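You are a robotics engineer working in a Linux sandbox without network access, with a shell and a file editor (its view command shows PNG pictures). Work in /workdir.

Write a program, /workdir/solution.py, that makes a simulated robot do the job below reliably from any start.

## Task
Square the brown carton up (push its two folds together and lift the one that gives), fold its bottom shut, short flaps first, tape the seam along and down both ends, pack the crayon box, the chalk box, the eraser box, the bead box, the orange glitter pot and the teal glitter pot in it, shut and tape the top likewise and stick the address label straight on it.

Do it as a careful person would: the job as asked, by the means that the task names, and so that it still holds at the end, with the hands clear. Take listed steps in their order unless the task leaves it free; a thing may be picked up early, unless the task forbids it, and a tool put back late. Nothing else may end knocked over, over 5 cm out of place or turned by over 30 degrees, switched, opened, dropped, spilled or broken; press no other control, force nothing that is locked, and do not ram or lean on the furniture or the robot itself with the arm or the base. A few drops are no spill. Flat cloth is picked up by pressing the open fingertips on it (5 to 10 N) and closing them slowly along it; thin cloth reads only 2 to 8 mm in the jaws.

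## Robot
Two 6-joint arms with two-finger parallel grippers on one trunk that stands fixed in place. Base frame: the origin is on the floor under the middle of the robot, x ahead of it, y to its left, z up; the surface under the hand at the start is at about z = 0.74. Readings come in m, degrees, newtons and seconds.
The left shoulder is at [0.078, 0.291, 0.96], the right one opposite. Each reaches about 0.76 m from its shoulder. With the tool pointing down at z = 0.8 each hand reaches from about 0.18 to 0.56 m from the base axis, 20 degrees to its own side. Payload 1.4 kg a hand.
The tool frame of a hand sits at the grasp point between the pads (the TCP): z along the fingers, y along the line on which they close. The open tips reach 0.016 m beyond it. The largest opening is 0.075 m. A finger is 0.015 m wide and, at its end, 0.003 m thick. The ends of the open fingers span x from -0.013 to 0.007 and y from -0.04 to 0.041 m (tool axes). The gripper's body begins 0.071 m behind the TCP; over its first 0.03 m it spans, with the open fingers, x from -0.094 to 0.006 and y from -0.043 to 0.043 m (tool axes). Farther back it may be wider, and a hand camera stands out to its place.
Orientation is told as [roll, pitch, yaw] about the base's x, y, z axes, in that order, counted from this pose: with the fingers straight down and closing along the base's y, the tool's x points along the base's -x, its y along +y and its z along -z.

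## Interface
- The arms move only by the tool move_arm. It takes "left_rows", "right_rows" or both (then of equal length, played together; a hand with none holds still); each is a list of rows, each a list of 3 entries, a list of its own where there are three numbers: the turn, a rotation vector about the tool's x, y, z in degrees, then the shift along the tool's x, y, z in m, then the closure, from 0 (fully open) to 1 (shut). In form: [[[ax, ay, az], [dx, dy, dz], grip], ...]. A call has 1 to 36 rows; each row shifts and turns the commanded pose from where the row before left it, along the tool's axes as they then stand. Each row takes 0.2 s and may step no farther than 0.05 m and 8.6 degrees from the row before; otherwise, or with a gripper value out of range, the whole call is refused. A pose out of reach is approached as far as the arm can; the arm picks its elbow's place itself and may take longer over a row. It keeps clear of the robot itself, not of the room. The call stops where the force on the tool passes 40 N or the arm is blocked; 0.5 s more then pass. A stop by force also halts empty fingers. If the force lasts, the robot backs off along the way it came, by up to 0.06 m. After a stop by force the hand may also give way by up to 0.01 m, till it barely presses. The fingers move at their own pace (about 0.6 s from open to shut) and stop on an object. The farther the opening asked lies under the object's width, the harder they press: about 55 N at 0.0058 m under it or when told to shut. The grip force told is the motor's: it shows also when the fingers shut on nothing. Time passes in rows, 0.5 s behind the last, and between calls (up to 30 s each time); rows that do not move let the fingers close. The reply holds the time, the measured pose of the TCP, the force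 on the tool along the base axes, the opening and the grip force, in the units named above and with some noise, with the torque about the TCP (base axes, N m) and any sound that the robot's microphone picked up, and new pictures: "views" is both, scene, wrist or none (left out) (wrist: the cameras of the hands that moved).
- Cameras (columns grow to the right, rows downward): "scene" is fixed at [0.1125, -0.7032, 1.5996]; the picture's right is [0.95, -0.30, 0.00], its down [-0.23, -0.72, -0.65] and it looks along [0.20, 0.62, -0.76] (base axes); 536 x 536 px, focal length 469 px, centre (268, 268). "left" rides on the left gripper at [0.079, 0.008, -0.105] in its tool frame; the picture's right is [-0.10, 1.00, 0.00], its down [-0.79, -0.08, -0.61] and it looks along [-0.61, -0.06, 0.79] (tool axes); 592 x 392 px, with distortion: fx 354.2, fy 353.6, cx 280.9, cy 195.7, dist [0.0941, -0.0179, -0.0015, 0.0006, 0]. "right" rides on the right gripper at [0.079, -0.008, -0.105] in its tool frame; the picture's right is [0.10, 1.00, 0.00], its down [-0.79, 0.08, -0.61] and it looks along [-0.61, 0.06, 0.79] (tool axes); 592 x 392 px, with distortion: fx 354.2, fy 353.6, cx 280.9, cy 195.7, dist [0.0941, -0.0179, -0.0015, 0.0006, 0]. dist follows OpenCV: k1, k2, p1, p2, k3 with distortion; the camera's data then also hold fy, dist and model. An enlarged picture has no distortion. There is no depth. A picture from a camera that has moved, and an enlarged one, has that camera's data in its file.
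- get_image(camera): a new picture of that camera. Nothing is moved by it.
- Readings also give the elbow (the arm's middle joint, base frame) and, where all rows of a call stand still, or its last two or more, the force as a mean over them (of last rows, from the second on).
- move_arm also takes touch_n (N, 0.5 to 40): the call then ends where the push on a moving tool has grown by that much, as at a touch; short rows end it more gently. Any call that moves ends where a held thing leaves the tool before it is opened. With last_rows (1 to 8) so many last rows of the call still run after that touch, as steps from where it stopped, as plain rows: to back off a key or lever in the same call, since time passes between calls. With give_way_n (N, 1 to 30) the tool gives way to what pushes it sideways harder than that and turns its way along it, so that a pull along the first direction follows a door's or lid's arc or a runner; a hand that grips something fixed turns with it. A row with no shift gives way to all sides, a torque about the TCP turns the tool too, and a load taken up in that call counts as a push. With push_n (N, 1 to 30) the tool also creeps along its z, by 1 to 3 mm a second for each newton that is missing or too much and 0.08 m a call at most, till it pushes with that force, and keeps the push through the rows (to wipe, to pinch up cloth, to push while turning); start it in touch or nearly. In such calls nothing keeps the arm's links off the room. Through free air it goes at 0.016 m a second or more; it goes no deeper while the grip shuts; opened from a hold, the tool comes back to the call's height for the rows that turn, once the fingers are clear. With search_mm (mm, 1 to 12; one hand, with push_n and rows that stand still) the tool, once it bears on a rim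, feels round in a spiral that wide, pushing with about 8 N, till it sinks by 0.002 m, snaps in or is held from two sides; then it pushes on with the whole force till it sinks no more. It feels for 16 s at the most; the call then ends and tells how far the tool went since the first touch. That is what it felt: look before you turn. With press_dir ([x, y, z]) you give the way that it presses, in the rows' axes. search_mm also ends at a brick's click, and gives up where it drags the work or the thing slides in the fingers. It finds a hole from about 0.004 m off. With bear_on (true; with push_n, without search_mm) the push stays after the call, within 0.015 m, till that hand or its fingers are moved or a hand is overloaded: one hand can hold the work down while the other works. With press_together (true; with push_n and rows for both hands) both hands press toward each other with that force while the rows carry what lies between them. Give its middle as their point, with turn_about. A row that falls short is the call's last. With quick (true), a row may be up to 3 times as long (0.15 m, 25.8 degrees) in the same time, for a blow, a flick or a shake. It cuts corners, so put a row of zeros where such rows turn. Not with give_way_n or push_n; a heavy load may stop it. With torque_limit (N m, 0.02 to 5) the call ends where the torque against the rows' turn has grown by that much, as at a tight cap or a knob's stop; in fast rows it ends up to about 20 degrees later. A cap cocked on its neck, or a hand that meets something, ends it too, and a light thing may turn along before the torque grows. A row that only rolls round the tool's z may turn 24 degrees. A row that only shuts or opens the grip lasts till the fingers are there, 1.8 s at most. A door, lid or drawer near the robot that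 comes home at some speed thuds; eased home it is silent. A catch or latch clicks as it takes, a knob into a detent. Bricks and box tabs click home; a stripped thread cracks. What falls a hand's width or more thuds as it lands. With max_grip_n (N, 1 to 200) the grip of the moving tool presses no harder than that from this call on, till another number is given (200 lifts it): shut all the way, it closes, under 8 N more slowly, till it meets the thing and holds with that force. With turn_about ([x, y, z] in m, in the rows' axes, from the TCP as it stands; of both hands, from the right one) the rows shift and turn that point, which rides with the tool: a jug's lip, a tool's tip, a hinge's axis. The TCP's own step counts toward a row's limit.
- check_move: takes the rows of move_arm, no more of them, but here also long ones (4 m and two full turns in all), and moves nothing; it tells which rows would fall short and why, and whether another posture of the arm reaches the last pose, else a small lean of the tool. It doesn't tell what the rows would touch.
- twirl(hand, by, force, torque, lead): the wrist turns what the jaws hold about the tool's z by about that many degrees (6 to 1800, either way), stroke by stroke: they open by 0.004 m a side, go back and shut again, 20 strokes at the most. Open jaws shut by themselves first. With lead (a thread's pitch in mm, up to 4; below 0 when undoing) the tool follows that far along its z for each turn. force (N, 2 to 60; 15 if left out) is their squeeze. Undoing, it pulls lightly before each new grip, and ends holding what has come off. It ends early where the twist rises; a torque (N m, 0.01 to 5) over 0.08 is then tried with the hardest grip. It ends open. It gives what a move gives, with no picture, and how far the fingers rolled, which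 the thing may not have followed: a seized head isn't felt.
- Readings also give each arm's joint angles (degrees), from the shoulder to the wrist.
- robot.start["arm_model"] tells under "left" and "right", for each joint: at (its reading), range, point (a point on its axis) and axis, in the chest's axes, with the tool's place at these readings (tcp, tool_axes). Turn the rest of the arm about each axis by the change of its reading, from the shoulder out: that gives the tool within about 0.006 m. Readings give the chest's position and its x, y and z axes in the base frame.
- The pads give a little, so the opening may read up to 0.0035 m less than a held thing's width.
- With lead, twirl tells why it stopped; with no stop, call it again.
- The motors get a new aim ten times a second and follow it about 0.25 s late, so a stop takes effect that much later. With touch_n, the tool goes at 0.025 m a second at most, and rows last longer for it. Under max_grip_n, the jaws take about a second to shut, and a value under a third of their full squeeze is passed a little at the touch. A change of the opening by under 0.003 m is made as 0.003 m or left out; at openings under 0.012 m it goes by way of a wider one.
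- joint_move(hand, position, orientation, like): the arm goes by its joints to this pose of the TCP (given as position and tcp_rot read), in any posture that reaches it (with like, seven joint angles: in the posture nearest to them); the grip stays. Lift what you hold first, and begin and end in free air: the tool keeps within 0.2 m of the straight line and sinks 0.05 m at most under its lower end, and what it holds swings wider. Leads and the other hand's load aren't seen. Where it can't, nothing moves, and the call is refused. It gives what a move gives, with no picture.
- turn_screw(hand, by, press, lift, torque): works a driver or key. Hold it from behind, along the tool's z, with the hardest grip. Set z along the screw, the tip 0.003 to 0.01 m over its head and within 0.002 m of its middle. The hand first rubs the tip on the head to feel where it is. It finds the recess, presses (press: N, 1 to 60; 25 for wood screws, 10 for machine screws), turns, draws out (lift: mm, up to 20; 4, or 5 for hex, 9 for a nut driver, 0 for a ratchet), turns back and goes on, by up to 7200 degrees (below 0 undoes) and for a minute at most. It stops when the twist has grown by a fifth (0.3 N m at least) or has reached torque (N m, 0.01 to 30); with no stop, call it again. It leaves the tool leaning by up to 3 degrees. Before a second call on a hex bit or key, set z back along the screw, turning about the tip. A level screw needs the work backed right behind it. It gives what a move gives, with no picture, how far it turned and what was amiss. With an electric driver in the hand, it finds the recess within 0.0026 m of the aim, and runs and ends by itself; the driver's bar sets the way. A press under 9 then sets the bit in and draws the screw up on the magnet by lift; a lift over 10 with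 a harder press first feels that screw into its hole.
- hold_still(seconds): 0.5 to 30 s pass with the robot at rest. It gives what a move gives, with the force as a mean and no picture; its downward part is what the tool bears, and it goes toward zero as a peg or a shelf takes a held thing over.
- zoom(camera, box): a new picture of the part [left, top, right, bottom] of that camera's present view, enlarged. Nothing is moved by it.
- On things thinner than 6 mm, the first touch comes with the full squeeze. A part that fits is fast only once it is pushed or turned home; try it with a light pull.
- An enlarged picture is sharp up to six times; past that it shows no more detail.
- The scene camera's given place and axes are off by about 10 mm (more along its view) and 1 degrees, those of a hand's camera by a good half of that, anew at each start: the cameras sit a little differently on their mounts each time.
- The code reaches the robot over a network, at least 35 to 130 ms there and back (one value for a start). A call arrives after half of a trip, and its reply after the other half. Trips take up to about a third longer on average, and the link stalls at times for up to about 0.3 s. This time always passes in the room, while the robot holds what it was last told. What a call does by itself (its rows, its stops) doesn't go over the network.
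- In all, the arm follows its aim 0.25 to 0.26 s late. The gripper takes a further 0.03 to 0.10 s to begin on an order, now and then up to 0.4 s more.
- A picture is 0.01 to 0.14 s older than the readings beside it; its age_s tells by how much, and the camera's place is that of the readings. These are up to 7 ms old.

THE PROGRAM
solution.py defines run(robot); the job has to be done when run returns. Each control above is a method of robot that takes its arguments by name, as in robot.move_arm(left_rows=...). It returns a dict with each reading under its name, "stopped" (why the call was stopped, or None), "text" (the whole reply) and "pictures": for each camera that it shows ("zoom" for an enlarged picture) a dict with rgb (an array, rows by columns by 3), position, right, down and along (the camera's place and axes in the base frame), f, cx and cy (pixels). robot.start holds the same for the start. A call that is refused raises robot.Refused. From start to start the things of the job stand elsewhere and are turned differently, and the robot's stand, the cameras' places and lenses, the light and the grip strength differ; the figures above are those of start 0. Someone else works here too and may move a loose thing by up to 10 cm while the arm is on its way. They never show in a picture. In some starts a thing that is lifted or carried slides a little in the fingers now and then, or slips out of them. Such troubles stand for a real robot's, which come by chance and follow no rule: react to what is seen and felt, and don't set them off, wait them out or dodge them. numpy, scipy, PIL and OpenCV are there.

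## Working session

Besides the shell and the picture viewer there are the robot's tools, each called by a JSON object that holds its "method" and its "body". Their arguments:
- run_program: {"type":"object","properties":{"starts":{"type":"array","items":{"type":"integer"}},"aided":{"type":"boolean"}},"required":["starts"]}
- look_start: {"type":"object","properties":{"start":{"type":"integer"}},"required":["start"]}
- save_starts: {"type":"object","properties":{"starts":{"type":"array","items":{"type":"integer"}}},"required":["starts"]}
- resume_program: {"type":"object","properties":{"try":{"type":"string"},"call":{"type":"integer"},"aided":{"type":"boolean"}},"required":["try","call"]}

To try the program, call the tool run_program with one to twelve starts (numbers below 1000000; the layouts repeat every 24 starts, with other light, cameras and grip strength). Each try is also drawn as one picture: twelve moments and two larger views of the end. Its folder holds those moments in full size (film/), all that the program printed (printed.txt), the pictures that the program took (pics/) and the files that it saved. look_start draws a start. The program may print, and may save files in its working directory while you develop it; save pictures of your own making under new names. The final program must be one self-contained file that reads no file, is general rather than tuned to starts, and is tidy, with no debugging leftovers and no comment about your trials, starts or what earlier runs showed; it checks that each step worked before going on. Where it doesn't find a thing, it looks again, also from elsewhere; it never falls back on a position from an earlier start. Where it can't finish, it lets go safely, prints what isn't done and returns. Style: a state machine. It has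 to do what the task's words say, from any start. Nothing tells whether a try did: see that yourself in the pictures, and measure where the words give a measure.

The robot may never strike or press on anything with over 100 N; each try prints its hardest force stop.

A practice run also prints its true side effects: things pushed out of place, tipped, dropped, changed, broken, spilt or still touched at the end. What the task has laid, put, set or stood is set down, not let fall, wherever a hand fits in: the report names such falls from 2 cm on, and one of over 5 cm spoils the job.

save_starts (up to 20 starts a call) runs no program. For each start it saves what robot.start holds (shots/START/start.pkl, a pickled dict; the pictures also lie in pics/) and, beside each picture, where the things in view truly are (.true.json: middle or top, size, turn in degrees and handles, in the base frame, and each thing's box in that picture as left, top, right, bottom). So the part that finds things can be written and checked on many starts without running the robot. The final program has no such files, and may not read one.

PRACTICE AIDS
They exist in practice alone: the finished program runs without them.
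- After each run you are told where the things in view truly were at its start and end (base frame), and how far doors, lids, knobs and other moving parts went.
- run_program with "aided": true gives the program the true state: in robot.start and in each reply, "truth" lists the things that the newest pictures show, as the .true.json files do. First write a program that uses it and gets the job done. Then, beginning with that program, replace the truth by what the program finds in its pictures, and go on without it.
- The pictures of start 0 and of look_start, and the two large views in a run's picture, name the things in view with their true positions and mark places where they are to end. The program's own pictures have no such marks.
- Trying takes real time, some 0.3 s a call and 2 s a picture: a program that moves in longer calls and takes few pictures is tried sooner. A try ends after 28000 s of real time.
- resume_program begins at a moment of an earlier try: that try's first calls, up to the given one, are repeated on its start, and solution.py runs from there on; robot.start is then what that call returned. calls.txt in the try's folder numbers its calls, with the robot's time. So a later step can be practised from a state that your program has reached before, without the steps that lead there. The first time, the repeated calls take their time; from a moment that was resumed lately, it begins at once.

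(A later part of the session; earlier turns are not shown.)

```bash
cd /workdir
cat src/g2_flaps.py; cat dev/x45.py
```

```text
# ---------------------------------------------------------------- folding flaps
#
# The empty carton is so light that a push from the side tips or drags it. So a flap is either pinched
# and turned, or pressed from above with the slanted edge of the shut fingers (the claw).

Key = namedtuple("Key", "angle lean width radius centred", defaults=(False,))
TOE, BALL, ARCH, HEEL = vec((-.0105, 0, .016), (-.025, 0, -.012), (-.064, 0, -.043), (-.091, 0, -.052))
SPAN = (.07, -62, 1)
STANCES = [(y / 1000, skew, swing) for y in range(-20, 21, 5) for skew in range(0, 25, 3) for swing in range(-10, 11, 5)]


def astride(carton, side, hold, key):
    """The tool pose whose outer fingertip lies on a flap at the key's angle, or whose jaws are centred on it.

    A hold is the place along the hinge, the hand's skew along the hinge and which way round it is."""
    along, skew, flip = hold
    R = carton.flap_frame(side, 1, key.lean).R
    point = carton.flap_frame(side, 1, key.angle) @ vec(-SKIN, along, key.radius)
    return tip_at(point + R[:, 0] * (SKIN if key.centred else max(key.width / 2, SKIN)),
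                  R @ axes(vec(0, sin(skew), -cos(skew)), y=flip * X))


def holds(low, high):
    return [(along / 100, skew, flip) for along in range(low, high + 1) for skew in range(-64, 65, 4) for flip in (1, -1)]


def clear_of(angle, width=.045):
    return Key(angle, angle, width, .09, True)


def pinch_keys(start, *angles):
    return [clear_of(start), Key(start, start, .045, .045, True)] + [Key(a, a, 0, .045) for a in angles]


def best_hold(body, hand, side, keys, cartons, options, partners=(None,)):
    """The hold with the most room for all keys, and its poses. The last carton and partner go on to the end."""
    cartons, partners = (list(given) + [given[-1]] * len(keys) for given in (cartons, partners))
    rooms = np.transpose([body.ease(hand, stack([astride(carton, side, hold, key) for hold in options]),
                                    [TABLE_TOP] + carton.flaps_up(side), width=key.width, partner=partner)
                          for key, carton, partner in zip(keys, cartons, partners)])
    best = np.argmin(crowding(rooms) + [.2 * abs(skew) + 200 * abs(along) for along, skew, _ in options])
    log("  hold", hand, "NFRL"[side], options[best], ints(rooms[best]))
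    return options[best], [astride(carton, side, options[best], key) for key, carton in zip(keys, cartons)]


def claw(carton, side, stance, angle, radius, part, tilt):
    """The tool pose that lays a part of the claw on a short flap, the toe toward the near end."""
    y, skew, swing = stance
    point = carton.flap_frame(side, 1, angle) @ vec(-SKIN, 0, radius) + y * carton.pose.R[:, 1]
    skew = skew + 170 * max(point[2] - carton.hinge(side).p[2], 0) + .25 * (40 - tilt)
    R = carton.pose.R @ rot(Z, swing) @ rot(X, skew) @ pointing(180, tilt, 180)
    return Pose(point - R @ part, R)


def far_keys(start, *ends):
    return ([(start, FLAP + .02, ARCH, 40)] + [(a, FLAP, ARCH, 40) for a in np.linspace(start, max(68, start + 6), 4)]
            + [(angle, radius, HEEL, 40) for angle, radius in ends])


def near_keys(start):
    return ([(start, FLAP + .02, BALL, 30)] + [(a, FLAP, BALL, 30) for a in np.linspace(start, max(45, start + 6), 4)]
            + [(max(62, start + 12), .047, TOE, 30), (80, .047, TOE, 26), (92, .047, TOE, 22)])


def best_stance(body, carton, side, keys, obstacles, liking=lambda stance: 0):
    ways = [[claw(carton, side, stance, *key) for key in keys] for stance in STANCES]
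    rooms = body.ease("right", stack([pose for way in ways for pose in way]), obstacles, width=0).reshape(len(ways), -1)
    best = np.argmin(crowding(rooms) + [liking(o) + .5 * o[1] + .3 * abs(o[2]) for o in STANCES])
    log("  stance", "NF"[side], STANCES[best], ints(rooms[best]))
    return STANCES[best], ways[best]


def press_flap(body, carton, side, keys, way):
    """Lead the claw from above a short flap down onto it, mostly downward so that the table holds the carton."""
    def force(angle):
        lean = np.clip(90 - angle, 0, 15)
        return min(3 / sin(max(angle, 0) + lean), 7) * (sin(lean) * carton.hinge(side).R[:, 0] - cos(lean) * Z)

    body.right.presses_at = BALL if side == NEAR else ARCH
    body.approach("right", way[0], 1, 0)
    body.move(right=way[1], speed=.06)
    body.bear("right", [(pose, force(key[0])) for pose, key in zip(way[2:], keys[2:])])


def cup(carton, swing, tilt, width=.05):
    """Open fingertips on the two walls that meet between the near and the right wall."""
    across = vec(cos(carton.corner), sin(carton.corner), 0)
    b, a = np.linalg.solve(np.column_stack([across, -X])[:2], width * vec(-sin(swing), cos(swing)))
    middle = -LONG / 2 * X - SHORT / 2 * across + (a * X + b * across) / 2 - .006 * vec(cos(swing), sin(swing), 0)
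    return tip_at(carton.pose @ (middle + .0275 * Z), pointing(carton.pose.yaw + swing, tilt))


def cups(body, carton, goal, partners):
    """The left hand's poses for taking the carton by its corner, and for holding it at the goal."""
    options = vec(*[(swing, tilt) for swing in range(10, 46, 5) for tilt in range(30, 71, 5)])
    room = np.min([body.ease("left", stack([cup(goal, *o) for o in options]), [TABLE_TOP], partner=partner, width=.05)
                   for partner in partners[3:5]], 0)
    last = options[np.argmax(np.minimum(room, 20) - .1 * abs(options[:, 0] - 30))]
    log("  cup", last, round(room.max()))
    room = body.easiest("left", [[drawn_back(cup(carton, *o), d) for d in (.04, 0)] for o in options], [TABLE_TOP],
                        partner=partners[1], width=.05)
    first = options[np.argmax(np.minimum(room, 15) - .1 * abs(options - last).sum(1))]
    log("  cup", first, round(room.max()))
    return cup(carton, *first), cup(goal, *last)


def lean_far_flap(body, carton, goal=None):
    """Pinch the far flap and lean it in. With a goal, first bring the carton there and square it by a corner."""
    keys = pinch_keys(carton.upper[FAR], 0, 25, 55) + [Key(28, 28, .045, .045, True), clear_of(28)]
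    _, way = best_hold(body, "right", FAR, keys, [carton, carton, goal or carton], holds(-4, 4))
    body.approach("right", way[0], closure(.045), 0)
    body.move(right=[way[1], 1, 1, 1, 1], speed=.08)
    if goal:
        first, last = cups(body, carton, goal, body.right.angles(stack(way)))
        body.approach("left", first, closure(.05), .04)
        body.move(left=first, speed=.06)
        body.move(last, way[2], speed=.05, spin=20)
    body.move(right=[(way[3], -1.5 * Z), way[4], (way[5], FREE)] + [closure(.045)] * 3 + [way[6]], speed=.08, spin=30)
    if goal:
        body.move(left=drawn_back(body.left.aimed, .04), speed=.08)


def crease_far_flap(body, carton):
    """Bend the far flap so far in that it stays between the long ones and keeps the tube square."""
    keys = far_keys(carton.upper[FAR], (90, .05), (108, .05))
    stance, way = best_stance(body, carton, FAR, keys, carton.flaps_up(FAR))
    press_flap(body, carton, FAR, keys, way)
    body.move(right=[(claw(carton, FAR, stance, 75, .05, HEEL, 40), FREE), way[2], way[0]], speed=.1)


class Folding:
    """The plan for shutting the upper flaps, and its steps."""

    def __init__(self, body, carton):
        self.carton = carton
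        self.shorts_down = carton.folded([NEAR, FAR], 90)
        self.one_down = self.shorts_down.folded([LEFT], 90)
        longs = [carton.flap(LEFT), carton.flap(RIGHT)]
        self.foot_keys = far_keys(carton.upper[FAR], (90, .046), (96, .045), (97, .052))
        stance, self.foot = best_stance(body, carton, FAR, self.foot_keys, longs, lambda o: 4000 * o[0] - 2 * o[2])
        self.lift = [claw(carton, FAR, stance, *key, 40)
                     for key in ((80, .05, HEEL), (45, FLAP, ARCH), (25, FLAP + .035, ARCH))]
        self.toe_keys = near_keys(carton.upper[NEAR])
        _, self.toe = best_stance(body, carton, NEAR, self.toe_keys, longs, lambda o: 4000 * o[0])
        q = body.right.angles(stack([self.toe[-1], self.foot[-1], self.lift[-1]]))

        keys = pinch_keys(carton.upper[LEFT], 15, 33, 52, 69) + [clear_of(69, .02)]
        hold, self.turn = best_hold(body, "left", LEFT, keys, [self.shorts_down], holds(-9, -7), q[[0, 1, 1, 1, 2]])
        self.fork = [astride(carton, LEFT, (along,) + hold[1:], Key(0, 0, .035, radius, True))
                     for along, radius in ((-.078, .05), (-.07, .012), (-.068, -.006))]

        keys = pinch_keys(carton.upper[RIGHT], 20, 45, 65) + [Key(35, 35, .03, .045, True), clear_of(35)]
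        _, self.lean = best_hold(body, "left", RIGHT, keys, [self.one_down], holds(5, 9))
        self.span = [astride(carton, RIGHT, SPAN, Key(angle, 0, .07, radius))
                     for angle, radius in ((20, .056), (45, .055), (70, .048), (90, .041))]
        pin = [carton.on_flap(LEFT, angle, radius, .06) for angle, radius in ((69, .048), (90, .04))]
        partners = body.left.angles(stack([*self.turn[5:], self.lean[1], self.lean[4], self.span[0], self.span[-1]]))
        R = body.attitude("right", [pin[0] + .03 * Z, *pin], [carton.flap(RIGHT), carton.flap(RIGHT, 1, 45)],
                          [self.one_down.flap(LEFT)], partners)
        self.pin = [tip_at(point, R) for point in pin]

    def short_flaps(self, body):
        """The right claw folds the near flap, a left finger takes it over, and the claw then stands on both."""
        press_flap(body, self.carton, NEAR, self.toe_keys, self.toe); dbg("near")
        body.things["carton"] = self.carton.folded([NEAR], 90)
        body.approach("left", self.turn[0], closure(.035), 0)
        body.move([self.fork[0], (self.fork[1], -1 * Z), (self.fork[2], -5 * Z)], speed=.06)
        body.move(right=[(self.toe[-2].shifted(.015 * Z), FREE), self.toe[3]], speed=.1)
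        press_flap(body, self.carton, FAR, self.foot_keys[:-1], self.foot[:-1]); dbg("toe")
        body.right.presses_at = (TOE + HEEL) / 2
        body.move((self.turn[1], FREE), (self.foot[-1], -5 * Z), speed=.08); dbg("foot")

    def left_flap(self, body):
        """The left hand turns the left flap over the short ones, and a right fingertip pins it."""
        body.move(left=[1, 1, 1, 1, self.turn[2], (self.turn[3], -2 * Z)], speed=.05, spin=25)
        body.move(right=[(pose, FREE) for pose in self.lift], speed=.08, spin=25)
        body.bear("left", [(pose, -3 * Z) for pose in self.turn[4:6]]); dbg("68")
        body.things["carton"] = self.shorts_down.folded([LEFT], 69)
        body.right.presses_at = TIP
        body.approach("right", self.pin[0].shifted(.03 * Z), 1, 0); arms("above")
        body.move(right=(self.pin[0], -5 * Z), speed=.06); dbg("on")
        body.move(left=[(closure(.02), FREE)] * 2 + [self.turn[6], drawn_back(self.turn[6], .02)], speed=.08); dbg("out")
        body.move(right=(self.pin[1], -6 * Z), speed=.04); arms("flat")
        body.move(right=-12 * Z); dbg("pinned")
        body.things["carton"] = self.one_down

    def right_flap(self, body):
        """The left hand leans the right flap in, presses it down and holds both long flaps with its open jaws."""
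        body.approach("left", self.lean[0], closure(.045), 0)
        body.move(left=[self.lean[1], 1, 1, 1, 1, *self.lean[2:6], *[closure(.045)] * 3, self.lean[6]], speed=.08, spin=30)
        body.things["carton"] = self.one_down.folded([RIGHT], 32); dbg("leaned")
        body.approach("left", self.span[0].shifted(.04 * Z), closure(.07), 0)
        pushes = [force * self.carton.flap_frame(RIGHT, 1, angle).R[:, 0] for angle, force in ((20, 0), (45, 1), (70, 4), (90, 4))]
        body.move(left=[*zip(self.span, pushes), -14 * Z], speed=.06); dbg("both")
        body.things["carton"] = self.one_down.folded([RIGHT], 90)
        body.move(right=[FREE, body.right.aimed.shifted(.04 * Z)], speed=.1)
def experiment(job, body, state):
    global dbg
    def see(tag):
        arms(tag); C=job.C=body.things['carton']=upright(true_carton(job.C,tag)); return C
    def gun(p): snap('gun',p,.25); t=gun_true(); return level(*t['centre'][:2],TABLE,t['yaw'])
    sq=lambda C,**k: C._replace(corner=90.,**k)
    body.things['feeder']=block(level(.6,-.406,TABLE,0),(-.08,-.065,0),(.065,.065,.08))
    W=standing(.47,-.055,-38)
    if state=='put':
        body.things['carton']=job.C
        job.home=level(.51,-.237,TABLE,-7)
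        job.rest=gun_rest(body,[W.hull,job.C.hull,body.things['feeder']],lambda p:p[:,0]>.31)
        take_gun(body,job.home,AHEAD); lay_gun(body,job.rest); body.park('right'); job.rest=gun(job.rest.p)
        true_up(body,see('start'),W); body.park('left'); see('leaned'); checkpoint('leaned'); state='leaned'
    if state=='leaned':
        crease_far_flap(body,job.C); see('creased'); checkpoint('creased'); state='creased'
    if state=='creased':
        job.F=Folding(body,sq(job.C)); job.F.short_flaps(body); checkpoint('shorts'); state='shorts'
    if state=='shorts':
        job.F.left_flap(body); checkpoint('left'); state='left'
        if body.interrupted or now('back bottom flap')<80: return
    if state=='left':
        job.F.right_flap(body); C=see('shut'); checkpoint('shut'); state='shut'
        if C.upper[RIGHT]<80: return
    if state=='shut':
        take_gun(body,job.rest,REVERSED); checkpoint('held'); state='held'
    if state=='held':
        T=Taping(body,job.C); T.begin(); dbg('begun'); T.hold_down(job.C); dbg('hold'); T.finish(); dbg('cut')
        lay_gun(body,job.rest); body.move(left=[FREE,body.left.aimed.shifted(.04*Z)]); body.park('left','right'); see('taped')
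        for h,x in (('left',-1),('right',1)):
            try:
                tg=job.C.pose@vec(x*.11,0,.02); c=[body.viewpoint(h,tg,d,R) for R in ATTITUDES[::3] for d in (.2,.28)]
                c=[P for P in c if x*((P@body.eye(h)).p-tg)@job.C.pose.R[:,0]>.09]; e=body.ease(h,stack(c),body.outlines); body.travel(h,c[e.argmax()]); keep(body.look(h),'end'+h); body.park(h)
            except Trouble as t: log(t)
        checkpoint('taped'); state='taped'
    if state=='taped':
        job.C=sq(job.C,upper=SHUT,lower=OPEN); body.things['gun']=block(job.rest,(-.155,-.065,0),(.155,.065,.06))
        body.things['carton']=C0=job.C
        def dbg(t): arms(t); job.C=true_carton(job.C,t)
        turn_over(body,C0); dbg('free')
        C=job.C; job.C=body.things['carton']=standing(*C.pose.p[:2],C.pose.yaw+180,lower=SHUT); body.park('left','right'); snap('upright',C.pose.p); checkpoint('upright')
```

```bash
cd /workdir && cat src/g5_pack.py dev/x47.py
```

```text
# ---------------------------------------------------------------- packing
#
# The hand with its camera is nearly as long as the carton. It lays the flat boxes in the far half, leaning
# far over and wholly inside, and stands the pots at the near end with its camera outside the near flap.

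Good = namedtuple("Good", "size goes_to tilts")
Grip = namedtuple("Grip", "turn along height tilt skew lean")
FLOOR, DIVIDE = -.040, .004
GENTLE = 12
GOODS = {"crayon box": Good(vec(.092, .052, .02), vec(.047, -.027, 0), (34, 46)),
         "chalk box": Good(vec(.084, .044, .024), vec(.051, .031, 0), (34, 46)),
         "eraser box": Good(vec(.07, .045, .028), vec(.058, -.025, .02), (34, 46)),
         "bead box": Good(vec(.06, .04, .03), vec(.062, .03, .024), (34, 46)),
         "orange glitter pot": Good(vec(.038, .038, .042), vec(-.07, -.027, 0), (-6, 14)),
         "teal glitter pot": Good(vec(.038, .038, .042), vec(-.07, .027, 0), (-6, 14))}


def is_round(good):
    return good.size[0] == good.size[1]


def solid(good, place):
    return block(place, good.size * vec(-.5, -.5, 0), good.size * vec(.5, .5, 1))


def rim(good):
    """Points round the bottom and the top of a thing."""
    if is_round(good):
        return np.array([vec(cos(a) / 2, sin(a) / 2, z) for a in range(0, 360, 45) for z in (0, 1)]) * good.size
    return corners_of(solid(good, BASE))


def gripping(grip):
    """The tool pose of a grip in the thing's frame. Closing jaws take the skew and the lean out of it."""
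    return tip_at(rot(Z, grip.turn) @ vec(grip.along, 0, grip.height),
                  rot(Z, grip.turn + grip.skew) @ rot(X, grip.lean) @ pointing(0, grip.tilt))


def section(good, grip):
    """How much of the opening a thing takes up."""
    width = good.size[1] if grip.turn % 180 == 0 else good.size[0]
    return width / cos(grip.skew) + .015 * abs(sin(grip.skew))


def grips(good, to_pack):
    """All grips on a thing, or only those in which it can be packed."""
    length, _, height = good.size
    if is_round(good):
        return [Grip(turn, 0, .028 if tilt < 30 else .024, tilt, 0, 0)
                for turn in range(0, 360, 10) for tilt in range(0, 29 if to_pack else 57, 4)]
    ends = [length / 2 - .02] + ([] if to_pack else [0, .024 - length / 2])
    options = [Grip(turn, along, height / 2 - .003 + .0003 * abs(lean), tilt, skew, lean)
               for turn in range(0, 360, 180 if to_pack else 90) for along in (ends if turn % 180 == 0 else [0])
               for tilt in range(26 if to_pack else 2, 51, 4) for skew in range(-30, 31, 6) for lean in range(-12, 13, 6)]
    return [grip for grip in options if section(good, grip) < .065]


def best_grip(body, name, place, to_pack):
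    """The best grip on a thing where it lies, and the room that it leaves."""
    good = GOODS[name]
    options = grips(good, to_pack)
    around = [part for key, thing in body.things.items() if key != name for part in getattr(thing, "panels", [thing])]
    poses = stack([place @ gripping(grip) for grip in options])
    rooms = np.min([body.ease("left", poses.shifted(up * Z), around, width=opening(good), touched=[TABLE_TOP])
                    for up in (0, .06)], 0)
    liked = np.mean(good.tilts)
    best = np.argmin(crowding(rooms[:, None], 12) + [
        .5 * abs(grip.tilt - liked) + .03 * grip.skew ** 2 + .15 * grip.lean ** 2 for grip in options])
    log("  grip", name, to_pack, options[best], round(rooms[best]))
    return options[best], rooms[best]


def opening(good):
    return min(good.size[1] + .028, WIDEST)


def pick(body, name, place, grip):
    """Take a thing up gently, and tell whether the jaws hold it."""
    good, arm = GOODS[name], body.left
    pose = place @ gripping(grip)
    width = section(good, grip._replace(skew=0))
    body.travel("left", pose.shifted(.06 * Z), closure(max(opening(good), section(good, grip) + .02)))
    body.move(left=pose.shifted((good.size[2] - grip.height + .008) * Z), speed=.1)
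    body.settle("left")
    body.move(left=pose, speed=.06)
    body.settle("left", tries=1)
    body.shut("left", GENTLE)
    arms("shut", ["left"])
    del body.things[name]
    grip = grip._replace(skew=0, lean=0, height=grip.height + (arm.tip - pose @ TIP)[2])
    arm.carry(gripping(grip).inverse(), np.c_[rim(good), np.full(len(rim(good)), .002)], .4, good.size[2] / 2 * Z)
    return body.move(left=pose.shifted(.08 * Z), speed=.1) and abs(arm.width - width) < .006


def release(body, pose):
    arm = body.left
    body.move(left=pose, speed=.05)
    body.settle("left", tries=1)
    arm.carry()
    body.move(left=[closure(arm.width + .014)] * 3, max_grip_n=200)


def set_aside(body, name, places):
    """Put the held thing down at the best of these places, turned so that it can be taken up for packing."""
    good, arm = GOODS[name], body.left
    tool = arm.held.inverse()
    turn = heading(tool.R[:, 1]) - 90
    places = [level(x, y, TABLE, heading((x - .06, y - .3)) + swing - turn) for x, y in places for swing in (-30, 0, 30)]
    again = gripping(Grip(turn, good.size[0] / 2 - .02, good.size[2] / 2, np.mean(good.tilts), 0, 0))
    around = body.solids[1:]
    rooms = np.transpose([body.ease("left", stack([place @ pose for place in places]).shifted(up * Z), around, width=WIDEST)
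                          for pose, up in ((tool, 0), (tool, .08), (again, 0))])
    best = np.argmin(crowding(rooms, 22) + [20 * norm(place.p - arm.tip) for place in places])
    place = places[best]
    log("  aside", place.p, round(place.yaw), ints(rooms[best]))
    body.travel("left", (place @ tool).shifted(.08 * Z))
    body.move(left=(place @ tool).shifted(.015 * Z), speed=.1)
    body.settle("left")
    release(body, place @ tool)
    body.things[name] = solid(good, place)
    body.move(left=arm.aimed.shifted(.07 * Z), speed=.1)
    return place


def way_in(body, carton, good):
    """Tool poses from the held thing's place in the carton up to above the flaps."""
    arm, sides = body.left, carton.walls + carton.flaps_up(None)
    points = arm.held @ rim(good)
    middle = points.mean(0)
    turns = np.array([rot(Z, swing) @ rot(X, lean) @ pointing(0, tilt) for swing in range(-12, 13, 4)
                      for lean in range(-16, 17, 4) for tilt in np.linspace(*good.tilts, 5)])
    lowest = (turns @ (points - middle).T)[:, 2].min(1)
    tilted = np.degrees(np.arccos((turns @ arm.held.R)[:, 2, 2].clip(-1, 1)))
    shifts = vec(*[(x, y, z) for x in np.arange(-.012, .013, .003) for y in (-.006, -.003, 0, .003, .006)
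                   for z in (np.arange(0, .03, .004) if is_round(good) else [0])])
    places = (good.goes_to + FLOOR * Z - lowest[:, None] * Z - turns @ middle)[:, None] + shifts
    poses = Pose(carton.pose @ places.reshape(-1, 3), carton.pose.R @ np.repeat(turns, len(shifts), 0))
    more = dict(obstacles=sides, width=arm.width + .014)
    rooms = body.ease("left", poses, **more)
    across = places[:, :, 1:2] + (turns @ points.T)[:, None, 1]
    over_the_middle = np.maximum(np.sign(good.goes_to[1]) * (DIVIDE - across), 0).max(-1)
    best = np.argmin(crowding(rooms[:, None], 13) + (.08 * tilted[:, None] ** 2 + (1500 * over_the_middle) ** 2
                                                     + np.abs(shifts) @ vec(300, 300, 2500)).ravel())
    way = [Pose(poses.p[best], poses.R[best])]
    log("  in", ints(1000 * carton.pose.local(way[0] @ TIP)), "room", round(rooms[best]), "tilted", round(tilted[best // len(shifts)]), "up", shifts[best % len(shifts)], "over %.0f yaw %.0f" % (1000 * over_the_middle.ravel()[best], wrap(heading((turns[best // len(shifts)] @ arm.held.R)[:, 0]), 180)), ints(100 * turns[best // len(shifts)][:, 2]))
    steps = vec(*[(x / 1000, y / 1000, .024) for x in range(-12, 13, 3) for y in range(-12, 13, 3)] * 2)
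    tilts = np.repeat([0, 4], len(steps) // 2)
    while (way[-1] @ points)[:, 2].min() < carton.hinge(LEFT).p[2] + FLAP + .02:
        ahead = [tip_at(way[-1] @ TIP + part * steps @ carton.pose.R.T, Rotation.from_rotvec(
            -part * tilts[:, None] * carton.pose.R[:, 1], degrees=True).as_matrix() @ way[-1].R) for part in (1, .5, 1.5)]
        rooms = np.min([body.ease("left", poses, **more) for poses in ahead], 0)
        best = np.argmin(crowding(rooms[:, None], 24) + 300 * np.abs(steps).sum(1) + 2 * tilts)
        way.append(Pose(ahead[0].p[best], ahead[0].R[best]))
    return way


def put_in(body, carton, name):
    """Set the held thing down in the carton, and tell whether it got there in the hand."""
    way = way_in(body, carton, GOODS[name])
    if not body.travel("left", way[-1].shifted(.015 * Z)):
        return False
    body.move(left=way[-1], speed=.08)
    body.settle("left"); dbg("above")
    arrived = body.move(left=way[-2:0:-1], speed=.06); dbg("in")
    if arrived:
        release(body, way[0]); dbg("let go")
    body.move(left=way[1:], speed=.08)
    return arrived
def good_true(name):
    t=SPY.truth[name]; return level(*t['centre'][:2],TABLE,t['yaw'])
def goods_in(C):
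    for n in GOODS:
        t=SPY.truth[n]; p=C.pose.local(t['centre'])
        if norm(p)<.13: log('      ',n,t['call'],ints(1000*p),round(wrap(t['yaw']-C.pose.yaw,180)),t.get('tilt'))
def experiment(job, body, state):
    global dbg
    def box():
        t=SPY.truth['brown carton inside']; return standing(*t['top'][:2],t['yaw']+180,lower=SHUT)
    def dbg(t): arms(t,['left'])
    body.look('scene'); body.things['card']=block(BASE,(.75,-.4,.7),(1.2,.2,1.08))
    for n in GOODS:
        if state=='upright' or n in body.things: body.things[n]=solid(GOODS[n],good_true(n))
    free=[(x,y) for x in np.arange(.35,.52,.03) for y in np.arange(.15,.5,.03)]
    for n in GOODS:
        if n not in body.things: continue
        place=good_true(n); job.C=body.things['carton']=box()
        g,r=best_grip(body,n,place,True)
        if r<6 or n=='teal glitter pot':
            g,r=best_grip(body,n,place,False); log(pick(body,n,place,g)); place=set_aside(body,n,free); snap('aside',place.p); place=good_true(n); log(place.p)
            g,r=best_grip(body,n,place,True)
        log(pick(body,n,place,g))
        log(put_in(body,job.C,n)); body.leave('left')
        body.travel('left',tip_at(vec(.42,.25,.95),pointing(0,20))); snap('done',job.C.pose.p,.18); goods_in(box()); checkpoint(n.split()[0])
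```

```bash
cd /workdir && ls runs/089_start14/pics | head -8; grep -l leaflet shots/*/pics/*.true.json | head -3; python3 - <<'E'
import pickle,zlib,glob,json
c=pickle.loads(zlib.decompress(open('runs/083_start14/ck_0679_hover.pkl','rb').read()))
for k in ('leaflet','red tape gun','label feeder'): print(c[3].get(k))
for f in glob.glob('shots/*/pics/*.true.json'):
    j=json.load(open(f))
    for t in (j['things'] if isinstance(j,dict) else j):
        if 'leaflet' in t['name']: print(f,t)
E
cat > dev/x60.py <<'E'
def dump(cam,tag):
    c=cam.placed(cam.pose); d=dict(rgb=cv2.imencode('.jpg',np.clip(cam.rgb,0,255).astype(np.uint8),[1,97])[1],p=cam.pose.p,R=cam.pose.R,f=cam.f,c=cam.c,dist=cam.dist,call=SPY.calls,truth=SPY.truth,q={h:(a.q,a.errors,a.width) for h,a in SPY.job.body.arms.items()})
    pickle.dump(d,open('d%04d_%s.pkl'%(SPY.calls,tag),'wb'))
def experiment(job, body, state):
    body.move(left=0.0, right=0.0); body.park('left','right')
    for p in ((.8,-.05),(.5,-.25),(.5,-.45),(.45,.05),(.4,.35),(.65,.3)):
        dump(body.look('scene',vec(*p,.78),.3 if p[0]>.7 else .22),'z%d_%d'%(100*p[0],100*p[1]))
    dump(body.look('scene'),'full')
    log(sorted(SPY.truth)); log(SPY.truth.get('leaflet'))
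E
dev/b.sh dev/x60.py
```

```text
702_zoom.json
702_zoom.png
709_zoom.json
709_zoom.png
716_zoom.json
716_zoom.png
728_zoom.json
728_zoom.png
{'name': 'leaflet', 'centre': [0.859, -0.026, 0.873], 'size': [0.42, 0.193, 0.265], 'yaw': -79.0, 'tilt': 0, 'foot_top_z': [0.74, 1.005], 'call': 679}
{'name': 'red tape gun', 'centre': [0.316, -0.5, 0.769], 'size': [0.307, 0.125, 0.058], 'yaw': 48.0, 'tilt': 0, 'foot_top_z': [0.74, 0.798], 'handles': [[0.267, -0.581, 0.769]], 'call': 679}
{'name': 'label feeder', 'centre': [0.606, -0.406, 0.777], 'size': [0.12, 0.118, 0.075], 'yaw': -89.0, 'tilt': 0, 'foot_top_z': [0.74, 0.815], 'call': 679}
```

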